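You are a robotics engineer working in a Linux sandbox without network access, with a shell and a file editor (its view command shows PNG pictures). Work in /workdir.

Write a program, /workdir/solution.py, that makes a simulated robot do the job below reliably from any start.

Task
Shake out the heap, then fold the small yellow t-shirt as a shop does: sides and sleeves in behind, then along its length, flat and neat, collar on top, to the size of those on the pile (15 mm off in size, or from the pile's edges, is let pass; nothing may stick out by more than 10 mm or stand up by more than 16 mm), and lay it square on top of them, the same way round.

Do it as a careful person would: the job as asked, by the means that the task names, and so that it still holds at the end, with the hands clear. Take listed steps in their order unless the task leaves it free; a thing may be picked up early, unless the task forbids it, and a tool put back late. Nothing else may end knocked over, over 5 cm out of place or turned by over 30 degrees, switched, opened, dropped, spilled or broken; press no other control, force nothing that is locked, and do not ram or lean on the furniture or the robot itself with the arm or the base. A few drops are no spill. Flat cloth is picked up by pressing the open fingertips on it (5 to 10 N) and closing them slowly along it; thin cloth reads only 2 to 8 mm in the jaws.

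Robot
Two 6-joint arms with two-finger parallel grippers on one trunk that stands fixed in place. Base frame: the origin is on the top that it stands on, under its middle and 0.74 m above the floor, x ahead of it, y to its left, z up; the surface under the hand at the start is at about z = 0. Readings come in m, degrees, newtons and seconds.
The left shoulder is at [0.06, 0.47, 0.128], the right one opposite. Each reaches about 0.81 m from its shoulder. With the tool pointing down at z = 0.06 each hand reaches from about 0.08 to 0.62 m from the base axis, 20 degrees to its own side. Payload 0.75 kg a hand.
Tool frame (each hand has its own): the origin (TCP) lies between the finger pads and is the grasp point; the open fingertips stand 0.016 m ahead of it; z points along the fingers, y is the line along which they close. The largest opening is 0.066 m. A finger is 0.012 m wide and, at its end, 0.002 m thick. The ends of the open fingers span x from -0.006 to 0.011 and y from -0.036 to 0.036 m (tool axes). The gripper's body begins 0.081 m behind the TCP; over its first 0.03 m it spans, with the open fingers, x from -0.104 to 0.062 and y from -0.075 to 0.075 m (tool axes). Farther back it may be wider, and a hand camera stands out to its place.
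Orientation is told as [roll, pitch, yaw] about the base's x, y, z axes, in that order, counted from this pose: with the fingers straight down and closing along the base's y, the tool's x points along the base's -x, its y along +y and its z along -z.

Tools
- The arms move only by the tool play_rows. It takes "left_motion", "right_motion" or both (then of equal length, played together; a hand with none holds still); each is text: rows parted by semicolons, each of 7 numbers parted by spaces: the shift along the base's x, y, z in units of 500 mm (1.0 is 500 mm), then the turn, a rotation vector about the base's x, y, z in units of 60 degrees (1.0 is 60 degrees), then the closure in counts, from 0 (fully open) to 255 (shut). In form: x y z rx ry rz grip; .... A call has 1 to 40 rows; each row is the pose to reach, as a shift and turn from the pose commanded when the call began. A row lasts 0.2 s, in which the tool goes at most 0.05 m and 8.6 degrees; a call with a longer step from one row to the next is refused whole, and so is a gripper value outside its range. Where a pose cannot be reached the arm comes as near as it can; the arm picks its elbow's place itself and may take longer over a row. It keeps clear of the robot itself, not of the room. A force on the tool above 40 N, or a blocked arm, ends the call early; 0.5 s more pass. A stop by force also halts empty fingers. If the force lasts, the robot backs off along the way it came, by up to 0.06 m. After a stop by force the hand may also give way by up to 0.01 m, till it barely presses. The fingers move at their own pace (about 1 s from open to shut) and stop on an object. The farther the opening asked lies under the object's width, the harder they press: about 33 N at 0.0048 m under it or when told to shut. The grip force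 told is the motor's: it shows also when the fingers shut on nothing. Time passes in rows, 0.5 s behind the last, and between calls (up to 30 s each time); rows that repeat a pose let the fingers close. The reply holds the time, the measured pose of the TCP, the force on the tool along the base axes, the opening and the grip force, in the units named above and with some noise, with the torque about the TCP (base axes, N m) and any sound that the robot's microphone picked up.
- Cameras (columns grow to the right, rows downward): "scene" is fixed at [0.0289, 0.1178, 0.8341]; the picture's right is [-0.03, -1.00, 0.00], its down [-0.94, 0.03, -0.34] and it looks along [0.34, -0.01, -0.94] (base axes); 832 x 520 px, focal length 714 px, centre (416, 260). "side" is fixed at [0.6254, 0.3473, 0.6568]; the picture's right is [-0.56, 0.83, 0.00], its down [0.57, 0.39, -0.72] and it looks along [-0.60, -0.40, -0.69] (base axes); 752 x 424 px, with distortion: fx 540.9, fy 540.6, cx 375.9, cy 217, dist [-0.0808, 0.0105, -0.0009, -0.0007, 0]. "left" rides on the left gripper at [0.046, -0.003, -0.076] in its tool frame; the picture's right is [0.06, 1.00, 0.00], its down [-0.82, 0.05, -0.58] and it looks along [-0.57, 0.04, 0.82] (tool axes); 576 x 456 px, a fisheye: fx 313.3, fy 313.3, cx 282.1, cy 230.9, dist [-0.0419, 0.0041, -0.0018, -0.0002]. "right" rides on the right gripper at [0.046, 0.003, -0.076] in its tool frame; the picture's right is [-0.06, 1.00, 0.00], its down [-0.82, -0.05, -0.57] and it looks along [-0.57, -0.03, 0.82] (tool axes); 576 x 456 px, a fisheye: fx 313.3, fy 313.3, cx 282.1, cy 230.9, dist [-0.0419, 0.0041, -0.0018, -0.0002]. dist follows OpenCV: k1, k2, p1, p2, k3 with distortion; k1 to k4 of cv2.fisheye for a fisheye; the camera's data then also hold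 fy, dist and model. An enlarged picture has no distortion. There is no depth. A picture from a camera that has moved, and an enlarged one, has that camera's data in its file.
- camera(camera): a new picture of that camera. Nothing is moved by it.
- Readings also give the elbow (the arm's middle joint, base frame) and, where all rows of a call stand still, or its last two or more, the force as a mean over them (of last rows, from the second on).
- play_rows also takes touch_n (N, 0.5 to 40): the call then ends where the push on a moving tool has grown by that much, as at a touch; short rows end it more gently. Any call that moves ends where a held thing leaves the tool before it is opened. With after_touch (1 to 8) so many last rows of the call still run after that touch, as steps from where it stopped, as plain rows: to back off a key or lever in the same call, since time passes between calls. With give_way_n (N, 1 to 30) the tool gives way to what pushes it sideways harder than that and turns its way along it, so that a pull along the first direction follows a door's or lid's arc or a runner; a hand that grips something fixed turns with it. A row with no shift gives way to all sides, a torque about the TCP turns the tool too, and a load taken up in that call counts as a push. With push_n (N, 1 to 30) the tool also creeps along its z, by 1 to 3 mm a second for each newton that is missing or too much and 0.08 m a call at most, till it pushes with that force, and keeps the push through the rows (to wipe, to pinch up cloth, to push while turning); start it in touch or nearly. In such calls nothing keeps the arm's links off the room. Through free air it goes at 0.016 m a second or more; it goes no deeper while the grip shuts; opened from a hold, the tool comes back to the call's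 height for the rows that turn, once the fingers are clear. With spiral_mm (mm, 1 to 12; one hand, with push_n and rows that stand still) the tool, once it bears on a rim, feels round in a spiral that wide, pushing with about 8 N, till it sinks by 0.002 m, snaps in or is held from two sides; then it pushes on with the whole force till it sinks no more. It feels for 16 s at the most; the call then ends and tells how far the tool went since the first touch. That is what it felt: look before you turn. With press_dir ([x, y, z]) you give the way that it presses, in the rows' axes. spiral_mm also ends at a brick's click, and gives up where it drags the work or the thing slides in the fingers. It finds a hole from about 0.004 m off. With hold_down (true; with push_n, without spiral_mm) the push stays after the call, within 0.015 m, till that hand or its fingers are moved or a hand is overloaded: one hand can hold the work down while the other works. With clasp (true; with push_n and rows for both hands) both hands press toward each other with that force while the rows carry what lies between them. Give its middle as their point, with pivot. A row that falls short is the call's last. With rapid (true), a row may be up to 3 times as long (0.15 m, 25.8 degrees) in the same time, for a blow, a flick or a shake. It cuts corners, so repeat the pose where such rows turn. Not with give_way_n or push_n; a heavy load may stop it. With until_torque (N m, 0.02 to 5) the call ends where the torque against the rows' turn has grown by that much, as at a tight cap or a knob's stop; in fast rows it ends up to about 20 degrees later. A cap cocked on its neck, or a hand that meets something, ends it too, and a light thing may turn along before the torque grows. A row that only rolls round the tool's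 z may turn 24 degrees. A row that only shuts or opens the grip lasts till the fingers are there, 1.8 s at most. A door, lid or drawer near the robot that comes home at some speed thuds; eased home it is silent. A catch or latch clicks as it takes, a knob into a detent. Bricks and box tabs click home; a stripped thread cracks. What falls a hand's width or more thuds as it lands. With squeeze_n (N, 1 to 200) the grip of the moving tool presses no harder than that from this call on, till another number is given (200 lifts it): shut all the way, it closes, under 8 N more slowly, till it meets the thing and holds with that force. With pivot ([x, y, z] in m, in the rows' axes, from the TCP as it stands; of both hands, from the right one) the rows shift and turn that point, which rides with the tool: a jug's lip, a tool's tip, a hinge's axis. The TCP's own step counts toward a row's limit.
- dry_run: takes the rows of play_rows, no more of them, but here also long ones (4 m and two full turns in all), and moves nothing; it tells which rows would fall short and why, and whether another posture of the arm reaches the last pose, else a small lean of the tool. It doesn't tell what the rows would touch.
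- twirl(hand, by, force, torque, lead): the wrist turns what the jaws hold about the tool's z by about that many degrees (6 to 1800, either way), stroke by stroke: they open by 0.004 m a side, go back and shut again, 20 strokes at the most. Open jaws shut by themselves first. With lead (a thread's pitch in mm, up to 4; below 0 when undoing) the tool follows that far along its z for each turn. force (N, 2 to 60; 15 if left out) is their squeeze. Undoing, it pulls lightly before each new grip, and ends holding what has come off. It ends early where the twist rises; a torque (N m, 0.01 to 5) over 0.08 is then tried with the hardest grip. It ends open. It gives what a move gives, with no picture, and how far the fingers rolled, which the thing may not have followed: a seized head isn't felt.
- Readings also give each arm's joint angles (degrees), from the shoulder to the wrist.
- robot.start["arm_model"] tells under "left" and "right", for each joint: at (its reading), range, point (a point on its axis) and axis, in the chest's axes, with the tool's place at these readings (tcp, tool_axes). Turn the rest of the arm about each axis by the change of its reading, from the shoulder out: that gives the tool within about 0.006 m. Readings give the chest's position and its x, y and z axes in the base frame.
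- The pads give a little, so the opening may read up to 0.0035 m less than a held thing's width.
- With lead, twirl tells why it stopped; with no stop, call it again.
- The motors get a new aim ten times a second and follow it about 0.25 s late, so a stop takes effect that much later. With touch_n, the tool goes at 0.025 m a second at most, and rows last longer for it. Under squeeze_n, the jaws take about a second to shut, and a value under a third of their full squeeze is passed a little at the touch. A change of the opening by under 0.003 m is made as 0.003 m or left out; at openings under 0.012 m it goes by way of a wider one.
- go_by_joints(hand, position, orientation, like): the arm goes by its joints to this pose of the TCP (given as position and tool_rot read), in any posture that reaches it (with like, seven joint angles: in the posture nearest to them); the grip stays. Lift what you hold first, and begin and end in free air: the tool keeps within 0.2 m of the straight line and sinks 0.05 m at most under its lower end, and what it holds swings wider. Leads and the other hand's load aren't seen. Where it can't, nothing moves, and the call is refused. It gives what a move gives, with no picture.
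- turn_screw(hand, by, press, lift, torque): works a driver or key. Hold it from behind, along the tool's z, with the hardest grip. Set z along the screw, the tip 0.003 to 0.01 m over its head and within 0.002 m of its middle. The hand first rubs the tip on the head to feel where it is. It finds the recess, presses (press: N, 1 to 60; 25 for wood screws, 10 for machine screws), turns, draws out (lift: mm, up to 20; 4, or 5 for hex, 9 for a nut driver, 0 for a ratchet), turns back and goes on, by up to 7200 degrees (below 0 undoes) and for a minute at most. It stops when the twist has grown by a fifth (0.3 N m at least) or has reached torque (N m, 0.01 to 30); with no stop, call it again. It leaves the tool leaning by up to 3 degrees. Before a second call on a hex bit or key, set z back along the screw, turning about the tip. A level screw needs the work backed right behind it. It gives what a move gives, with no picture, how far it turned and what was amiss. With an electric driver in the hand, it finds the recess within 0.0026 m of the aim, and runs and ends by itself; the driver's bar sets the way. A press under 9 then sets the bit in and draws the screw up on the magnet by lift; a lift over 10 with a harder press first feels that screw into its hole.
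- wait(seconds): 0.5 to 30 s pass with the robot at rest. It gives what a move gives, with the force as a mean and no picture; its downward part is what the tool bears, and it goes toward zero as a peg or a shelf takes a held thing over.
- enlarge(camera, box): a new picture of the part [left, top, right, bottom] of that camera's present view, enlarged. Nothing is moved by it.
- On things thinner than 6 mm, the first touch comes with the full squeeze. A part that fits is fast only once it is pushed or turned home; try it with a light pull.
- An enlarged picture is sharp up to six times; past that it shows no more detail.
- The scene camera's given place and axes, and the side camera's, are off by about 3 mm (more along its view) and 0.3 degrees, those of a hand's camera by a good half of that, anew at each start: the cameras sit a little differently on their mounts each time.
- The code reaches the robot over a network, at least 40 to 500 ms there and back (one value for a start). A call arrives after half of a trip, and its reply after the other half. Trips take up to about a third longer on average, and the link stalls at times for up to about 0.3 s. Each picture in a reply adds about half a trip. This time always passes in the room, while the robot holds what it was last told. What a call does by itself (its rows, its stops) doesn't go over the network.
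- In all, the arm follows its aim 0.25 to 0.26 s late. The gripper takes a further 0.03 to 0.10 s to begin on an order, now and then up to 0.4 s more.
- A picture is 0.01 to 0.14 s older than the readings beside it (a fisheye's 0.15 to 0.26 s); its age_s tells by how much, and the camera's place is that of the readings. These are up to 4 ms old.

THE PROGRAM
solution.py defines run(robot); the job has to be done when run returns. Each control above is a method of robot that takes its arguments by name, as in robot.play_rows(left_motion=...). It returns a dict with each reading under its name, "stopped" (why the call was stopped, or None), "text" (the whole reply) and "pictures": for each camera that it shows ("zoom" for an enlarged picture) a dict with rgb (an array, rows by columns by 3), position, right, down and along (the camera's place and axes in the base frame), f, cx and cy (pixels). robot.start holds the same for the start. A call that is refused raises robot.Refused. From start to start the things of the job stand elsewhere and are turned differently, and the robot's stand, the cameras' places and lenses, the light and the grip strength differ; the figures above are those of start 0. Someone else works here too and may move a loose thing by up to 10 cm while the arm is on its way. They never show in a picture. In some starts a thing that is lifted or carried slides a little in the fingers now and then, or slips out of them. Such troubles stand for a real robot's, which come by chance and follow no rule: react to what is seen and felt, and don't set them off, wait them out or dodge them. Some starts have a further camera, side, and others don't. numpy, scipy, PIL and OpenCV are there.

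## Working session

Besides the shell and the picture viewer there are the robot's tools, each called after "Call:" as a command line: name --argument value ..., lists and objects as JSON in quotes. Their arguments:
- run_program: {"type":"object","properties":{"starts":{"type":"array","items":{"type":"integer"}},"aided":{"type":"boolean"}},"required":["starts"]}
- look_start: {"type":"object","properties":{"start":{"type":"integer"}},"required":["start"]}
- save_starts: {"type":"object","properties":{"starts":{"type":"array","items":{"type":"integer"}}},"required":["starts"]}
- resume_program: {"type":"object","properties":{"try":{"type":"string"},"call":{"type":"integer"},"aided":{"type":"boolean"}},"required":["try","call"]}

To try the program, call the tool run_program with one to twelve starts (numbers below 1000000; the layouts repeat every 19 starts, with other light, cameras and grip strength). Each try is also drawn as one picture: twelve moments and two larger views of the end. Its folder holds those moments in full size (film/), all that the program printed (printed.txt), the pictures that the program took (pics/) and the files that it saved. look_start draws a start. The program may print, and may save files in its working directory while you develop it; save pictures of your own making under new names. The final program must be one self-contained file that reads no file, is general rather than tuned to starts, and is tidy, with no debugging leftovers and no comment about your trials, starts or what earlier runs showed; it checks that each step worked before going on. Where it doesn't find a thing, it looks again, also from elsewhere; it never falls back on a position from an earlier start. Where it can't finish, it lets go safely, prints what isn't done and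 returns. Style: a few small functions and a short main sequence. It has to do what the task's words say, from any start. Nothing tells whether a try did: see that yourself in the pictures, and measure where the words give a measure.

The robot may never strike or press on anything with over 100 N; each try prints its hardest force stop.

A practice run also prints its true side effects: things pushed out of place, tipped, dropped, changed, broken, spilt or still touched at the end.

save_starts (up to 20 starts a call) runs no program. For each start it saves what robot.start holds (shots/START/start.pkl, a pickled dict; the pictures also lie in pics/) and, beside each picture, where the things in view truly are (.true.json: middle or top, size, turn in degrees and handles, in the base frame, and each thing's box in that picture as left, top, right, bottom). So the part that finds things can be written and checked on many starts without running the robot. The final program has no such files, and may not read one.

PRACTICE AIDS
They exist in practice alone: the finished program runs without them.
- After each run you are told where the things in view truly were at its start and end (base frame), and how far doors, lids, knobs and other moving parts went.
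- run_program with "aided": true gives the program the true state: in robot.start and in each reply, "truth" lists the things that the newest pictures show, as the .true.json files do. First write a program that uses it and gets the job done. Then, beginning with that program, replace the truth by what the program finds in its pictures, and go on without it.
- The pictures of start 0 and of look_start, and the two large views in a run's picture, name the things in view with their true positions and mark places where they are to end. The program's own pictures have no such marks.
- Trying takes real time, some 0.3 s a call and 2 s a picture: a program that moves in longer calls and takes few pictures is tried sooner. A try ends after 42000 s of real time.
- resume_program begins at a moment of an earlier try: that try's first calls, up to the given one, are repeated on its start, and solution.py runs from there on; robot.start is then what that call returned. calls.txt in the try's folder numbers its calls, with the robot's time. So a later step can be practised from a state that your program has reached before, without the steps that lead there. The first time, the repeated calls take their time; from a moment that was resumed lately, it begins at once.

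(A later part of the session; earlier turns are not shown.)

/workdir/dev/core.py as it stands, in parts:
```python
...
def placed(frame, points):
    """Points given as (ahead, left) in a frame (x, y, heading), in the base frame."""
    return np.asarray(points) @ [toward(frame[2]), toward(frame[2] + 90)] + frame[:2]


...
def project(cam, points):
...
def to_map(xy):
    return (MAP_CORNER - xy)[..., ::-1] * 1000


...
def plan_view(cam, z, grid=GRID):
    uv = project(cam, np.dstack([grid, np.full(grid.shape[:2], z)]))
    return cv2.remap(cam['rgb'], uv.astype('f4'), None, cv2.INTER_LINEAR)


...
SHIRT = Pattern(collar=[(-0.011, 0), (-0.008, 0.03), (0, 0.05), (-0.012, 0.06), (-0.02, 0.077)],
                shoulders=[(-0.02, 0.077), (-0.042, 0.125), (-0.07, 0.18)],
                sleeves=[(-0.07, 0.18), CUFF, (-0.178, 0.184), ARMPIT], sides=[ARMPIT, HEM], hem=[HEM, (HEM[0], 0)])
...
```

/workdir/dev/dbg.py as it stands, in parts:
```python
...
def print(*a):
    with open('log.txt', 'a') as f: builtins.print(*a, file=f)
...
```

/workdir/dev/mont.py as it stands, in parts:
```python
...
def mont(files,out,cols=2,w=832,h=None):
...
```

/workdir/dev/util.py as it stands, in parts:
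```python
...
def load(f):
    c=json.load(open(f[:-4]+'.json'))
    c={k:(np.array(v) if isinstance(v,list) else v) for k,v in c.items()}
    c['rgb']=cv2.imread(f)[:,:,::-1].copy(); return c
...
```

```bash
cd /workdir; ls runs/013_start228 runs/013_start228/film; cat dev/mont.py; cat dev/tops.py; cat dev/v2.py; tail -40 runs/013_start228/log.txt | cut -c1-260
```

```text
runs/013_start228:
calls.txt
film
film.png
log.txt
pics
printed.txt
snap029.jpg
snap041.jpg
snap052.jpg
snap074.jpg
snap076.jpg
solution.py
top00.jpg
top01.jpg
top02.jpg
top03.jpg
top04.jpg
top05.jpg
top06.jpg
top07.jpg
top08.jpg
top09.jpg

runs/013_start228/film:
00_0s.png
01_17s.png
02_32s.png
03_44s.png
04_61s.png
05_74s.png
06_89s.png
07_106s.png
08_127s.png
09_142s.png
10_160s.png
11_179s.png
import sys,cv2,numpy as np
def mont(files,out,cols=2,w=832,h=None):
    ims=[]
    for f in files:
        im=cv2.imread(f) if isinstance(f,str) else f
        hh=h or int(w*520/832)
        s=min(w/im.shape[1],hh/im.shape[0])
        im=cv2.resize(im,(int(im.shape[1]*s),int(im.shape[0]*s)),interpolation=cv2.INTER_AREA if s<1 else cv2.INTER_CUBIC)
        c=np.zeros((hh,w,3),np.uint8); c[:im.shape[0],:im.shape[1]]=im
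        if isinstance(f,str): cv2.putText(c,f.replace('runs/','').replace('/pics','').replace('.png','').replace('.jpg','').replace('start','s'),(3,13),0,0.45,(0,255,0),1)
        ims.append(c)
    while len(ims)%cols: ims.append(ims[0]*0)
    cv2.imwrite(out,np.vstack([np.hstack(ims[i:i+cols]) for i in range(0,len(ims),cols)]))
if __name__=='__main__':
    wh=sys.argv[2].split('x')
    mont(sys.argv[3:],'/workdir/dev/m.png',int(sys.argv[1]),int(wh[0]),int(wh[1]) if len(wh)>1 else None)
import sys,glob,cv2,numpy as np
from mont import mont
# usage: RUN W [glob] [starts,comma]   one row per start
run=sys.argv[1]; w=int(sys.argv[2]); pat=sys.argv[3] if len(sys.argv)>3 else 'top*.jpg'
num=lambda d:int(d.split('start')[1].split('_')[0])
ds=sorted(glob.glob(f'runs/{run}_start*'),key=num)
if len(sys.argv)>4: ds=[d for d in ds if str(num(d)) in sys.argv[4].split(',')]
fs=[f for f in (sorted(glob.glob(d+'/'+pat)) for d in ds) if f]
n=max(map(len,fs))
im=cv2.imread(fs[0][0]); h=int(w*im.shape[0]/im.shape[1])
blank=np.zeros((h,w,3),'u1')
mont([f[i] if i<len(f) else blank for f in fs for i in range(n)],'/workdir/dev/m.png',n,w,h)

def run(robot):
    robot = Spy(robot)
    arms = robot.arms = Arms(robot)
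    for h in HANDS:
        arms.jump(h, PARK[h])
    shirt = see(arms, yellow, 0.004)
    xy = shirt.tip(dist(shirt.outline, shirt.outline.mean(0)), 0.013)
    h = 'left'
    inward = GRID[(dist(GRID, xy) < 0.04) & (shirt.field < 0)].mean(0) - xy
    pinch(arms, {h: spot(xy, 0, near_angle(heading(inward) + 90, arms.azimuth(h, xy), 180))})
    high, dip = spot((0.27, 0.03), 0.58, -60), spot((0.27, 0.03), 0.48, -60)
    arms.move({h: [spot((xy + shirt.middle) / 2, 0.25, -60), high]})
    arms.move({h: [dip, high, dip, high, high]}, 0.14, rapid=True)
    at = lambda s, z: spot(LANE[0] + s * (LANE[1] - LANE[0]), z, -60)
    for name, way, step in [('A', [at(1, 0.02)], 0.045), ('B', [at(0.9, 0.06), at(1, 0.02)], [0.028, 0.014]), ('D', [at(1, 0.02)], 0.018),
                            ('E', [at(0.75, 0.08), at(1, 0.02)], [0.035, 0.018])]:
        arms.move({h: [high, at(0, 0.5)] + [at(0, 0.48)] * 3}, 0.04)
        snap(arms, 'side'); note('hang', TRUTH['shirt']['own_corners'])
        arms.move({h: way}, step)
        rope = see(arms, yellow, 0.004)
        note('ROPE', name, dist(rope.outline, LANE[1]).max(), ((rope.outline - LANE[1]) @ unit(LANE[1] - LANE[0])).max())
   top04 (call 48)
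   edge [0.515,-0.028,-1.807]
#49 120.8s/1439 fold_side/pinch | l [468,60,3] e[-1,2,0] F[-9,9,6] w33.4 | r [141,70,3] e[-1,0,2] F[1,4,15] w33.9
#50 126.8s/1539 fold_sides/fold_side/pinch | l [468,60,3] e[0,-1,0] F[-7,7,8] w4.2 | r [141,70,3] e[-1,0,2] F[1,8,9] w3.2
#51 129.6s/1582 fold_side | l [467,-90,172] e[-4,-3,-29] F[-1,0,-2] w4.2 | r [132,-80,172] e[-1,3,-6] F[2,9,1] w3.2
#53 132.8s/1645 fold_side | l [471,45,8] e[-5,-6,-3] F[7,-10,8] w4.2 | r [136,55,8] e[2,-4,0] F[-2,-14,3] w3.2
#54 135.1s/1696 fold_sides/fold_side/let_go | l [471,45,8] e[-6,-8,-2] F[-4,3,1] w21.8 | r [136,55,8] e[2,-4,0] F[0,1,0] w22.2
#55 136.2s/1721 fold_side | l [472,80,16] e[-5,-5,-11] F[8,-8,6] w21.6 | r [138,90,16] e[0,-4,-8] F[2,12,1] w22.2
#56 140.2s/1742 fold_side/park | l [280,470,200] e[2,-3,-5] F[5,-1,1] w22.1 | r [200,-300,200] e[-1,1,3] F[3,4,2] w22.2
#57 141.0s/1743 fold_sides/fold_side/park/jump | l [280,470,200] e[1,-1,-5] F[5,-1,-2] w22.1
#58 141.8s/1743 fold_sides/fold_side/park/jump | r [200,-300,200] e[0,0,-2] F[2,2,3] w22.2
   truth [[0.119,0.064,0.002],[0.129,-0.047,0.002],[0.431,0.021,0.001],[0.416,-0.03,0.005]] neck [0.5,0.002,0.002] open 0.58 top 0.022
   top05 (call 59)
   strip [0.314,-0.003,-0.516] [0.394,0.193]
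#60 145.8s/1747 finish/find_pile | l [130,170,200] e[-1,6,-4] F[0,5,-2] w65.9
   truepile [0.339,0.412,-35.0] under [-0.001,0.004]
   top06 (call 61)
   pile scene [0.338,0.413,-35.622] [1.0,1.0,1.0] 0.03
#62 148.9s/1750 finish/find_pile | l [240,414,270] e[-1,-1,-7] F[0,-1,-3] w65.9
   truepile [0.339,0.412,-35.0] under [-0.001,0.004]
   top07 (call 63)
   pile left [0.338,0.405,-37.11] [1.0,1.0,1.0] 0.03
#64 151.9s/1753 finish/draw_pile | l [338,405,44] e[1,0,0] F[0,-1,3] w65.9
#65 153.3s/1754 finish/draw_pile | l [338,405,44] e[1,0,-8] F[-1,0,6] w65.9
#66 156.3s/1760 finish/draw_pile | l [312,192,44] e[5,6,-10] F[-4,8,9] w65.4
#67 158.7s/1763 draw_pile/park | l [280,470,200] e[0,-1,-17] F[1,1,-3] w65.9
#68 159.5s/1764 finish/draw_pile/park/jump | l [280,470,200] e[-2,-1,-8] F[1,0,-4] w65.9
   truepile [0.313,0.205,0.0] under [0.006,0.005]
   top08 (call 69)
   drawn [0.315,0.203,-0.086] [1.0,1.0,1.0]
   truth [[0.119,0.064,0.002],[0.129,-0.047,0.002],[0.431,0.021,0.001],[0.416,-0.03,0.005]] neck [0.5,0.002,0.002] open 0.58 top 0.022
   top09 (call 70)
#71 164.2s/1783 fold_onto/pinch | l [318,43,3] e[3,-2,5] F[0,0,12] w39.8 | r [317,-49,3] e[0,1,8] F[-3,-5,16] w40.3
#72 166.6s/1860 finish/fold_onto/pinch | l [318,43,3] e[2,-1,5] F[2,-2,9] w4.2 | r [317,-49,3] e[0,0,8] F[3,4,10] w6.1
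#73 170.1s/1962 fold_onto | l [420,252,276] e[1,-2,-7] F[-3,-1,-5] w4.0 | r [420,154,276] e[-2,-7,-12] F[-8,-9,-4] w5.8
#75 174.5s/2096 fold_onto | l [228,252,56] e[1,0,2] F[4,-5,0] w4.0 | r [228,154,56] e[10,-7,-2] F[5,9,6] w6.1
#77 176.5s/2159 finish/fold_onto/let_go | l [228,252,56] e[1,0,2] F[0,-1,-2] w22.1 | r [228,154,56] e[11,-6,-1] F[0,2,1] w21.9
#78 177.7s/2192 fold_onto | l [191,252,66] e[1,1,0] F[4,-4,-2] w22.1 | r [191,154,66] e[-2,-6,-20] F[2,12,-3] w21.9
#79 178.8s/2209 fold_onto/park | l [280,470,200] e[-94,-207,-115] F[0,1,3] w22.1 | r [200,-300,200] e[-15,436,-130] F[1,1,3] w21.9 !! the left upper arm leant on something, up to 46 N hardest press of base, trunk or arm so far: 45 N stops so far: 1 stopped in 
   MISHAP stopped in row 3 (left hand): the arm was blocked (upper arm on something outside); the commanded pose is now the measured one
```

View /workdir/start0/pics/000_scene.png

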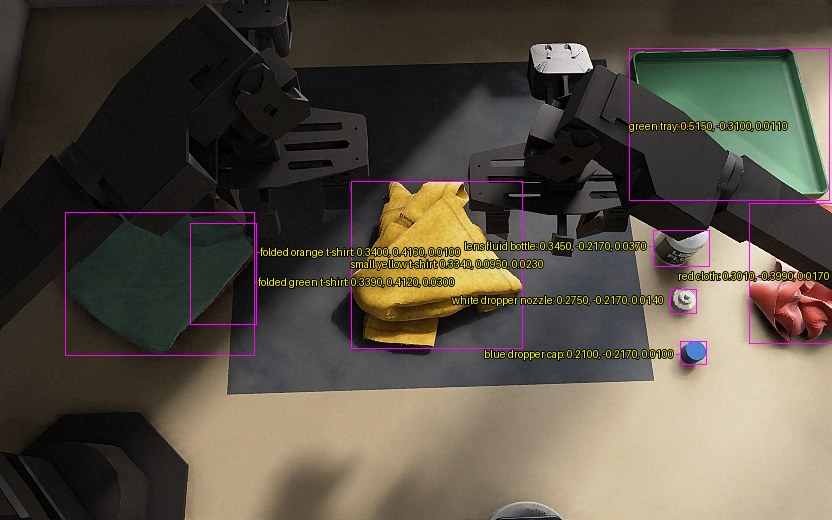

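View /workdir/runs/013_start228/film.png

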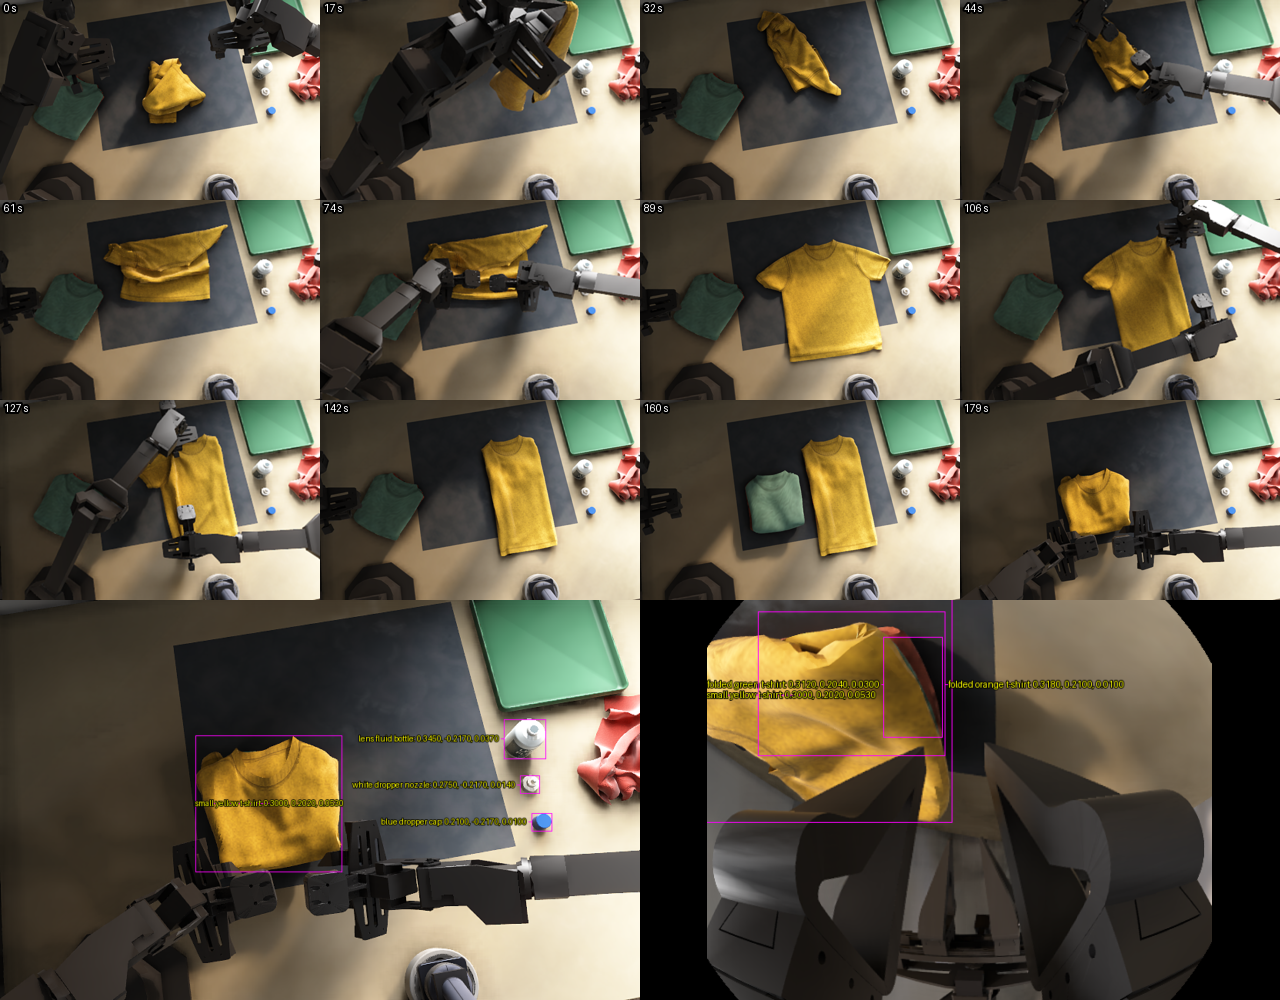

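```bash
cd /workdir; python3 dev/mont.py 4 400x387 runs/013_start228/top0[0-5].jpg runs/013_start228/snap074.jpg runs/013_start228/snap076.jpg
```

```text
(no output)
```

View /workdir/dev/m.png

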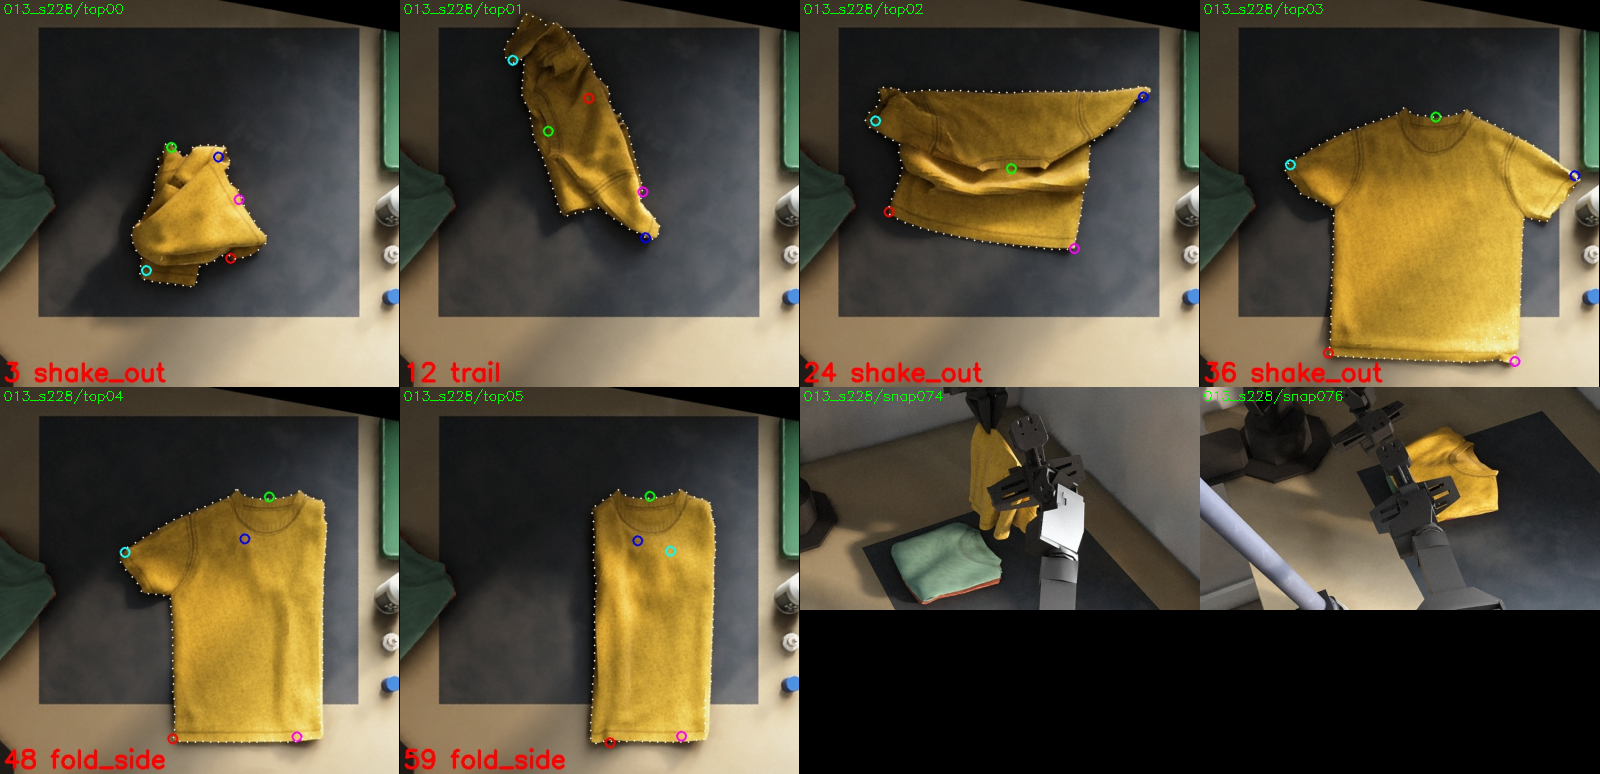

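```bash
cd /workdir; cat runs/013_start228/printed.txt | cut -c1-900; sed -n 1,62p runs/013_start228/log.txt | cut -c1-200; python3 -c "
import json
for t in json.load(open('shots/0/pics/000_scene.true.json')):
    if 'shirt' in t['name']: print(t)
" 2>&1 | head; ls shots/0/pics
```

```text
#1 1.6s/1 jump | l [280,470,200] e[0,-1,-3] F[5,0,3] w65.9
#2 3.7s/3 jump | r [200,-300,200] e[0,1,-3] F[4,3,3] w65.9
   truth [[0.269,0.032,0.002],[0.36,0.019,0.014],[0.426,0.051,0.01],[0.25,0.163,0.001]] neck [0.441,0.124,0.013] open 0.24 top 0.059
   top00 (call 3)
   fit [0.257,0.183,97.009] [0.706,0.5,0.1,0.028,0.0] [0.593,0.258,21.709] [0.464,0.5] 0.03
#4 9.6s/23 trail/pinch | l [247,161,3] e[0,0,2] F[0,0,8] w39.8
#5 11.6s/74 shake_out/trail/pinch | l [247,161,3] e[1,1,2] F[-1,2,9] w1.1
#6 16.8s/170 shake_out/trail | l [270,30,580] e[5,-9,-18] F[-1,0,-5] w0.8
#7 18.3s/189 shake_out/trail | l [270,30,580] e[-3,-3,-15] F[2,-7,8] w0.8
#8 24.4s/276 shake_out/trail | l [600,220,15] e[-4,3,-6] F[-7,3,2] w0.8
#9 26.6s/316 shake_out/trail/let_go | l [600,220,15] e[-4,3,-8] F[4,-2,1] w45.3
#10 30.8s/340 trail/park | l [280,470,200] e[1,0,-6] F[5,0,2] w45.3
#11 31.6s/341 shake_out/trail/park/jump | l [280,470,200] e[-1,0,-6] F[2,0,-2] w45.3
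   truth [[0.517,0.097,0.002],[0.372,0.013,0.002],[0.301,0.009,0.012],[0.577,0.215,0.014]] neck [0.466,0.16,0.017] open 0.34 top 0.045
   top01 (call 12)
   rope 0.369
#13 38.1s/357 spread/pinch | l [633,189,3] e[0,1,1] F[-10,6,9] w40.3 | r [314,2,3] e[-1,-2,-1] F[0,-1,11] w39.5
#14 44.1s/490 shake_out/spread/pinch | l [633,189,3] e[3,2,0] F[-3,1,9] w4.3 | r [314,2,3] e[-4,4,-1] F[-2,-2,8] w3.0
#15 46.1s/536 spread | l [479,238,200] e[4,-2,-18] F[8,-4,0] w4.2 | r [295,-82,200] e[-1,1,-23] F[0,1,-4] w2.9
#16 48.5s/586 spread | l [300,252,440] e[7,-5,-14] F[2,-2,-2] w4.2 | r [300,-132,440] e[3,5,-17] F[2,4,3] w2.9
#17 50.1s/615 spread | l [300,252,440] e[4,-3,-14] F[2,-1,0] w4.2 | r [300,-132,440] e[1,4,-10] F[-1,-2,-6] w2.9
#18 52.1s/649 spread | l [150,252,360] e[3,-2,-7] F[3,-5,5] w4.2 | r [150,-132,360] e[1,-1,-4] F[1,0,3] w2.9
#19 55.6s/720 spread | l [530,252,12] e[-5,2,-9] F[-8,4,4] w4.0 | r [530,-132,12] e[-4,-4,-11] F[-10,-9,1] w2.9
#20 57.0s/747 shake_out/spread/let_go | l [530,252,12] e[-3,3,-9] F[-5,2,2] w40.0 | r [530,-132,12] e[1,-6,-10] F[-3,-4,2] w39.7
#21 60.6s/765 spread/park | l [280,470,200] e[3,0,-5] F[5,1,1] w40.0 | r [200,-300,200] e[5,1,-4] F[4,3,2] w40.0
#22 61.4s/765 shake_out/spread/park/jump | l [280,470,200] e[1,0,-5] F[5,0,1] w40.0
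#23 62.2s/766 shake_out/spread/park/jump | r [200,-300,200] e[2,1,-3] F[4,4,2] w40.0
   truth [[0.341,0.252,0.002],[0.285,-0.036,0.002],[0.519,-0.143,0.011],[0.482,0.273,0.014]] neck [0.409,0.062,0.008] open 0.61 top 0.034
   top02 (call 24)
   fit [0.678,0.052,-8.325] [0.0,0.0,0.4,0.778,0.917] [0.679,0.046,-9.16] [0.893,0.958] 0.075
#25 67.7s/780 lift_hem/pinch | l [354,231,3] e[-2,2,0] F[1,-1,6] w28.0 | r [305,-18,3] e[1,-1,2] F[1,1,7] w28.0
#26 73.7s/914 shake_out/lift_hem/pinch | l [354,231,3] e[-2,2,-1] F[0,-1,9] w2.9 | r [305,-18,3] e[-1,0,1] F[-2,-2,8] w2.7
#27 76.9s/974 lift_hem | l [551,200,310] e[0,3,-17] F[6,-4,4] w2.7 | r [502,-50,310] e[3,2,-25] F[-1,-2,-3] w2.6
#30 81.1s/1038 lift_hem | l [176,176,8] e[-2,4,-2] F[1,-1,4] w2.6 | r [167,-78,8] e[2,-1,-2] F[0,1,4] w2.4
#31 82.7s/1067 shake_out/lift_hem/let_go | l [176,176,8] e[1,4,-2] F[2,-2,11] w23.8 | r [167,-78,8] e[6,-1,0] F[1,-2,5] w25.0
#32 83.8s/1086 lift_hem | l [144,176,16] e[-3,8,-10] F[0,0,-5] w24.6 | r [135,-78,16] e[1,-5,-10] F[0,3,-1] w25.3
#33 87.5s/1102 lift_hem/park | l [280,470,200] e[-5,1,-5] F[-4,-1,-3] w24.6 | r [200,-300,200] e[0,0,-1] F[3,5,2] w25.4
#34 88.2s/1103 shake_out/lift_hem/park/jump | l [280,470,200] e[-4,1,-5] F[-3,1,-4] w24.6
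#35 89.0s/1104 shake_out/lift_hem/park/jump | r [200,-300,200] e[0,-1,-2] F[1,2,4] w25.4
   truth [[0.123,0.191,0.002],[0.11,-0.099,0.002],[0.397,-0.192,0.011],[0.415,0.25,0.009]] neck [0.488,0.024,0.002] open 0.99 top 0.017
   top03 (call 36)
   fit [0.503,0.025,-2.989] [1.0,1.0,0.8,0.944,1.0] [0.497,0.031,-2.135] [0.929,0.958] 0.119
   FACE True [0.503,0.025,-2.989]
#38 94.5s/1118 fold_side/pinch | l [130,-42,3] e[-2,0,0] F[-1,-2,8] w33.4 | r [458,-59,3] e[1,-1,1] F[3,5,10] w34.4
#39 100.5s/1261 fold_sides/fold_side/pinch | l [130,-42,3] e[-2,0,0] F[0,-2,8] w3.5 | r [458,-59,3] e[0,0,1] F[5,4,9] w5.0
#40 103.1s/1306 fold_side | l [142,59,172] e[0,-3,-12] F[2,-9,0] w3.5 | r [478,59,172] e[-1,2,-23] F[11,13,2] w4.6
#42 106.4s/1356 fold_side | l [142,-76,8] e[1,3,-2] F[0,-3,5] w3.5 | r [478,-76,8] e[-7,6,-3] F[8,8,5] w4.6
#43 108.2s/1384 fold_sides/fold_side/let_go | l [142,-76,8] e[1,2,-2] F[1,-4,1] w21.4 | r [478,-76,8] e[-6,6,-2] F[-1,0,0] w21.6
#44 109.4s/1406 fold_side | l [142,-111,16] e[0,5,-10] F[-1,6,4] w21.8 | r [478,-111,16] e[-6,2,-12] F[10,7,0] w21.8
#45 114.4s/1424 fold_side/park | l [280,470,200] e[-3,-1,-6] F[0,0,-4] w21.4 | r [200,-300,200] e[1,2,3] F[3,3,2] w21.8
#46 115.2s/1425 fold_sides/fold_side/park/jump | l [280,470,200] e[-3,-1,-5] F[-2,0,-3] w21.4
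#47 116.0s/1425 fold_sides/fold_side/park/jump | r [200,-300,200] e[0,1,-3] F[2,3,4] w21.8
   truth [[0.125,0.122,0.002],[0.128,-0.071,0.002],[0.434,0.01,0.001],[0.414,0.196,0.009]] neck [0.499,-0.028,0.002] open 0.76 top 0.024
   top04 (call 48)
   edge [0.515,-0.028,-1.807]
#49 120.8s/1439 fold_side/pinch | l [468,60,3] e[-1,2,0] F[-9,9,6] w33.4 | r [141,70,3] e[-1,0,2] F[1,4,15] w33.9
#50 126.8s/1539 fold_sides/fold_side/pinch | l [468,60,3] e[0,-1,0] F[-7,7,8] w4.2 | r [141,70,3] e[-1,0,2] F[1,8,9] w3.2
#51 129.6s/1582 fold_side | l [467,-90,172] e[-4,-3,-29] F[-1,0,-2] w4.2 | r [132,-80,172] e[-1,3,-6] F[2,9,1] w3.2
#53 132.8s/1645 fold_side | l [471,45,8] e[-5,-6,-3] F[7,-10,8] w4.2 | r [136,55,8] e[2,-4,0] F[-2,-14,3] w3.2
#54 135.1s/1696 fold_sides/fold_side/let_go | l [471,45,8] e[-6,-8,-2] F[-4,3,1] w21.8 | r [136,55,8] e[2,-4,0] F[0,1,0] w22.2
#55 136.2s/1721 fold_side | l [472,80,16] e[-5,-5,-11] F[8,-8,6] w21.6 | r [138,90,16] e[0,-4,-8] F[2,12,1] w22.2
#56 140.2s/1742 fold_side/park | l [280,470,200] e[2,-3,-5] F[5,-1,1] w22.1 | r [200,-300,200] e[-1,1,3] F[3,4,2] w22.2
Traceback (most recent call last):
  File "<string>", line 4, in <module>
    if 'shirt' in t['name']: print(t)
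                  ~^^^^^^^^
TypeError: string indices must be integers, not 'str'
000_left.json
000_left.png
000_left.true.json
000_right.json
000_right.png
000_right.true.json
000_scene.json
000_scene.png
000_scene.true.json
000_side.json
000_side.png
000_side.true.json
```

```bash
cd /workdir; python3 -c "
import json
d=json.load(open('shots/0/pics/000_scene.true.json'))
print(d.keys())
for k,v in d.items():
    if isinstance(v,list):
        for t in v:
            if isinstance(t,dict) and 'shirt' in t.get('name',''): print(t)
    else: print(k,v)
"; python3 dev/tops.py 013 200 'top0[0-7].jpg' 248,268,288,308,328,349
```

```text
dict_keys(['time_s', 'things'])
time_s 0.0
{'name': 'small yellow t-shirt', 'centre': [0.334, 0.095, 0.023], 'corners': [[0.283, -0.011, 0.004], [0.433, 0.041, 0.022], [0.442, 0.134, 0.012], [0.239, 0.17, 0.005]], 'top_z': 0.059, 'own_corners': [[0.269, 0.032, 0.002], [0.36, 0.019, 0.014], [0.426, 0.051, 0.01], [0.25, 0.163, 0.001]], 'lies_open': 0.24, 'neck': [0.441, 0.124, 0.013], 'box': [351, 181, 522, 348]}
{'name': 'folded green t-shirt', 'centre': [0.339, 0.412, 0.03], 'size': [0.18, 0.199, 0.02], 'yaw': -125.0, 'tilt': 0, 'foot_top_z': [0.02, 0.041], 'box': [65, 212, 254, 355]}
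{'name': 'folded orange t-shirt', 'centre': [0.34, 0.416, 0.01], 'size': [0.18, 0.199, 0.02], 'yaw': -128.0, 'tilt': 0, 'foot_top_z': [-0.002, 0.022], 'box': [190, 223, 256, 324]}
```

View /workdir/dev/m.png

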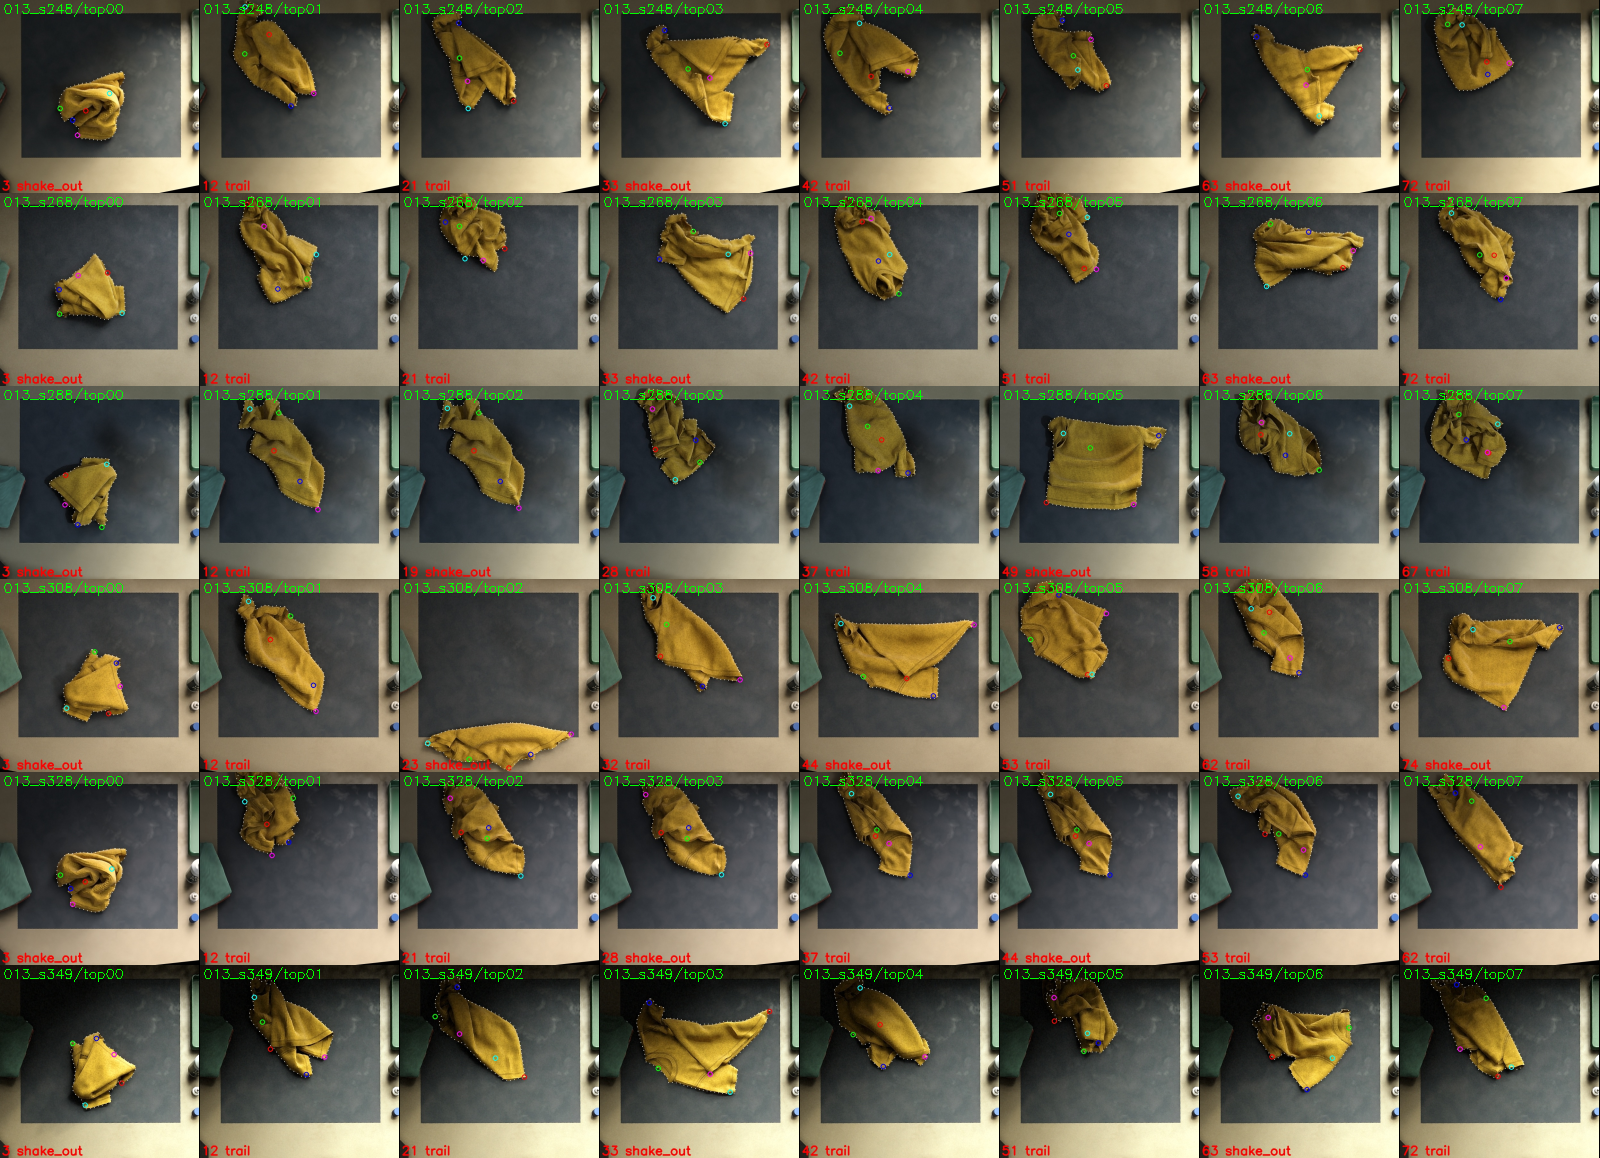

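```bash
cd /workdir; cat > dev/q1.py <<'EOF'
import sys,glob,re,ast,numpy as np,cv2
from mont import mont
run=sys.argv[1]; amin=float(sys.argv[2]); ims=[]
for d in sorted(glob.glob(f'runs/{run}_start*')):
    L=open(d+'/log.txt').read().split('\n')
    for i,l in enumerate(L):
        if l.startswith('   fit'):
            v=[ast.literal_eval(x) for x in l.split()[1:]]
            top=[x for x in L[:i] if x.startswith('   top')][-1].split()[0]
            if v[4]>amin:
                im=cv2.imread(f'{d}/{top}.jpg')
                cv2.putText(im,d.split('start')[1]+' '+top[3:]+' a%.3f'%v[4],(5,40),0,1.3,(0,255,0),3)
                cv2.putText(im,' '.join('%.0f'%(x*10) for x in v[1])+' | '+' '.join('%.0f'%(x*100) for x in v[3]),(5,540),0,1.3,(255,255,255),3)
                ims.append(im)
mont(ims,'dev/m.png',8,200,194); print(len(ims))
EOF
python3 dev/q1.py 013 0.055
```

```text
31
```

View /workdir/dev/m.png

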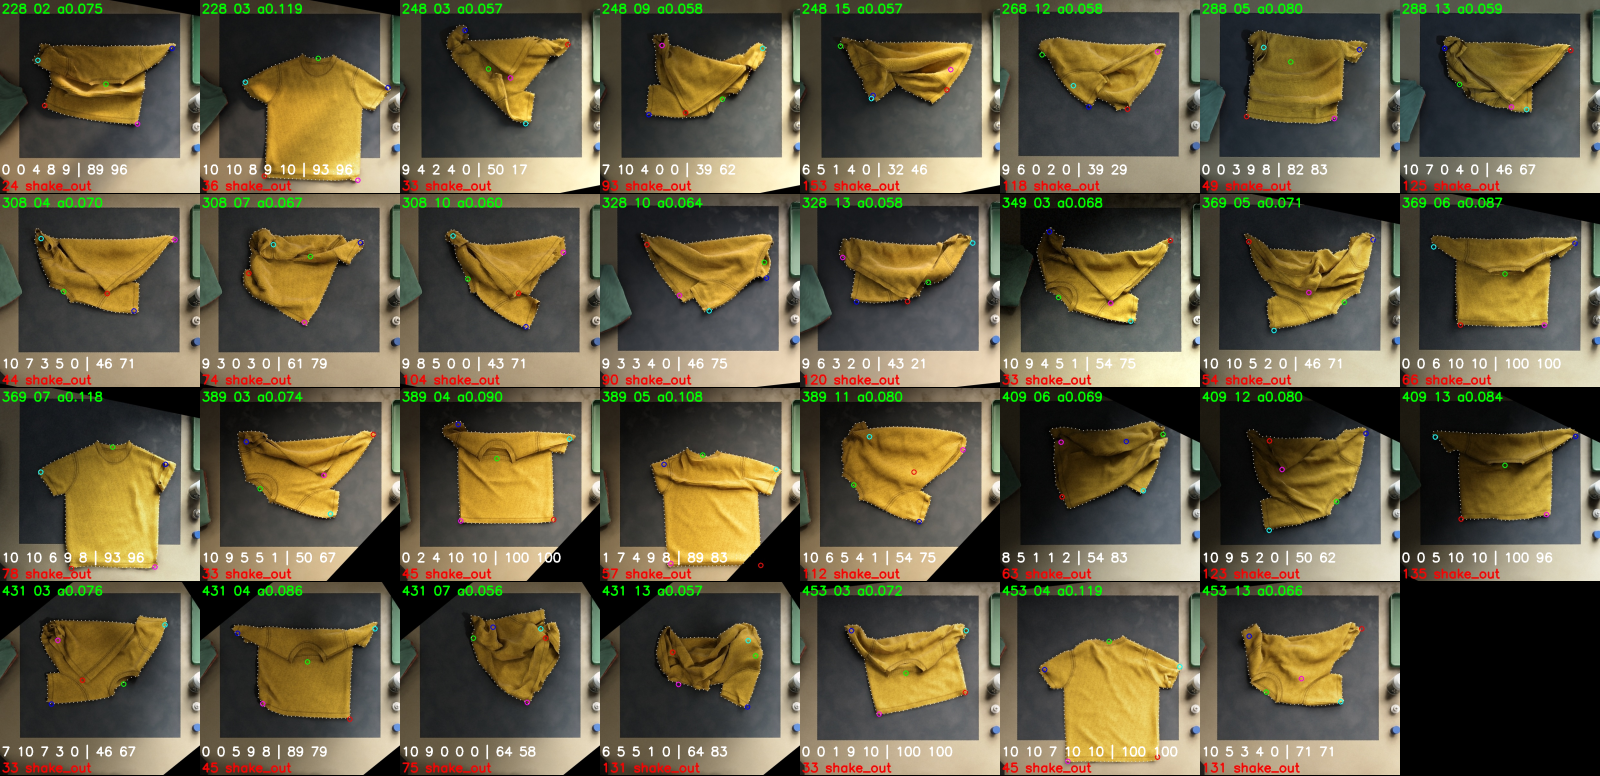

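```bash
cd /workdir; cat dev/util.py; ls shots | wc -l; cat > dev/q2.py <<'EOF'
import glob,json,numpy as np,sys
sys.path.insert(0,'/workdir'); import solution as S
pts={'hemL':(.135,.195),'hemR':(.135,-.105),'cuffL':(.41,.28),'cuffR':(.41,-.19),'collar':(.53,.0),'ssL':(.57,.28),'ssR':(.57,-.16),'stripL':(.135,.09),'pileNL':(.23,.29),'pileFL':(.43,.29)}
fs=glob.glob('shots/*/pics/000_scene.json')+glob.glob('runs/013*/pics/000_scene.json')
cnt={k:0 for k in pts}
for f in fs:
    c=json.load(open(f)); c={k:np.array(v) if isinstance(v,list) else v for k,v in c.items()}
    out=[]
    for k,p in pts.items():
        uv=S.project(c,[*p,0.05 if 'pile' in k else 0]); m=min(uv[0],uv[1],832-uv[0],520-uv[1])
        if m<0: out.append((k,int(m))); cnt[k]+=1
    if out: print(f.split('/')[1],np.round(c['position'],2),out)
print(len(fs),cnt)
EOF
python3 dev/q2.py
```

```text
import json,cv2,glob,numpy as np
def load(f):
    c=json.load(open(f[:-4]+'.json'))
    c={k:(np.array(v) if isinstance(v,list) else v) for k,v in c.items()}
    c['rgb']=cv2.imread(f)[:,:,::-1].copy(); return c
def pics(run,s,cam): return sorted(glob.glob(f'/workdir/runs/{run}_start{s}/pics/*_{cam}.png'))
39
17 [0.28 0.13 0.86] [('cuffL', -42), ('ssL', -150), ('pileFL', -75)]
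77009 [0.49 0.18 0.81] [('collar', -102), ('ssL', -155), ('ssR', -143), ('pileFL', -1)]
300012 [0.18 0.06 0.86] [('ssL', -4)]
013_start389 [ 0.15 -0.07  0.83] [('hemR', -30)]
013_start409 [0.17 0.1  0.86] [('ssR', -23)]
51 {'hemL': 0, 'hemR': 1, 'cuffL': 1, 'cuffR': 0, 'collar': 1, 'ssL': 3, 'ssR': 2, 'stripL': 0, 'pileNL': 0, 'pileFL': 2}
```

```bash
cd /workdir; cat > dev/q3.py <<'EOF'
import glob,json,numpy as np,sys,cv2
sys.path.insert(0,'/workdir'); import solution as S
from util import load
from mont import mont
ims=[]
for f in sorted(glob.glob('shots/*/pics/000_scene.png'),key=lambda f:int(f.split('/')[1])):
    im=S.plan_view(load(f),0)[:,:,::-1].copy()
    for p in S.placed(S.FLAT,S.SHIRT.points): cv2.circle(im,tuple(int(v) for v in S.to_map(p)),4,(255,255,255),-1)
    cv2.putText(im,f.split('/')[1]+(' S' if glob.glob(f.replace('scene','side')) else ''),(5,640),0,2.5,(0,255,0),5)
    ims.append(im)
mont(ims,'dev/m.png',8,200,147)
EOF
python3 dev/q3.py
```

```text
(no output)
```

View /workdir/dev/m.png

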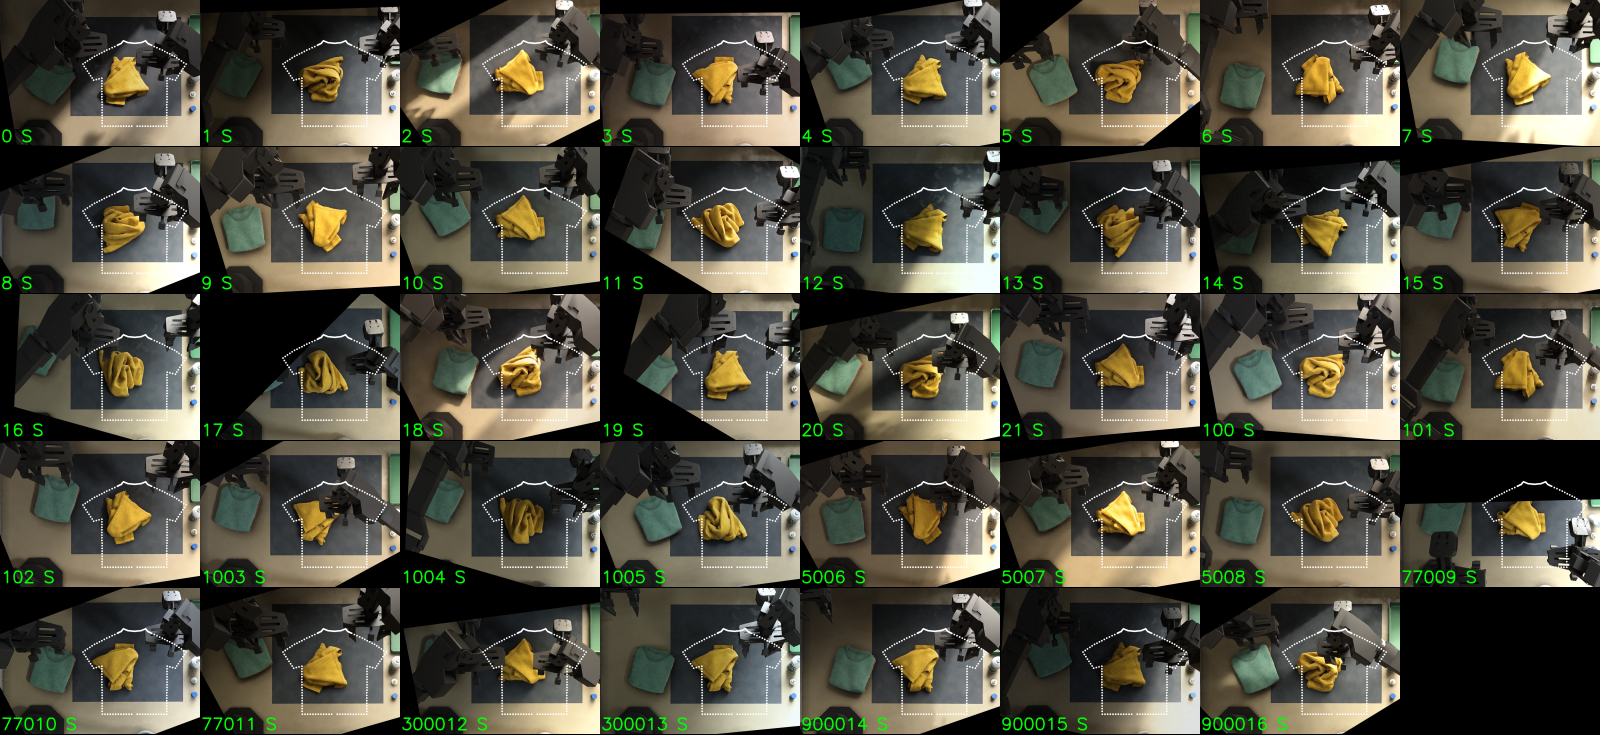

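```bash
cd /workdir; for d in runs/013_start*; do echo -n "$d:$(ls $d/pics | grep -c side) "; done; echo; cat shots/17/pics/000_side.json; cat > dev/q4.py <<'EOF'
import glob,json,numpy as np,sys,cv2
sys.path.insert(0,'/workdir'); import solution as S
from util import load
from mont import mont
def project(cam, points):
    d = np.asarray(points, float) - cam['position']
    x, y, z = d @ cam['right'], d @ cam['down'], d @ cam['along']
    z=np.maximum(z,1e-3)
    s = np.polyval([*cam['dist'][1::-1], 1], (x*x+y*y)/z/z) / z
    return np.stack([cam['f'] * x * s + cam['cx'], cam['f'] * y * s + cam['cy']], -1)
S.project=project
ims=[]
for f in sorted(glob.glob('shots/*/pics/000_side.png'),key=lambda f:int(f.split('/')[1])):
    c=load(f)
    im=S.plan_view(c,0)[:,:,::-1].copy()
    for p in S.placed(S.FLAT,S.SHIRT.points): cv2.circle(im,tuple(int(v) for v in S.to_map(p)),4,(255,255,255),-1)
    cv2.putText(im,f.split('/')[1],(5,640),0,2.5,(0,255,0),5)
    ims.append(im)
mont(ims,'dev/m.png',8,200,147)
EOF
python3 dev/q4.py
```

```text
runs/013_start228:4 runs/013_start248:2 runs/013_start268:2 runs/013_start288:2 runs/013_start308:2 runs/013_start328:2 runs/013_start349:2 runs/013_start369:4 runs/013_start389:4 runs/013_start409:4 runs/013_start431:2 runs/013_start453:4 
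{"position": [-0.2315, 0.491, 0.5151], "right": [-0.6238, -0.7816, 0.0], "down": [-0.3163, 0.2525, -0.9144], "along": [0.7147, -0.5704, -0.4047], "f": 540.9, "cx": 375.9, "cy": 217.0, "fy": 540.6, "dist": [-0.0808, 0.0105, -0.0009, -0.0007, 0], "model": "radial", "age_s": 0.068}
```

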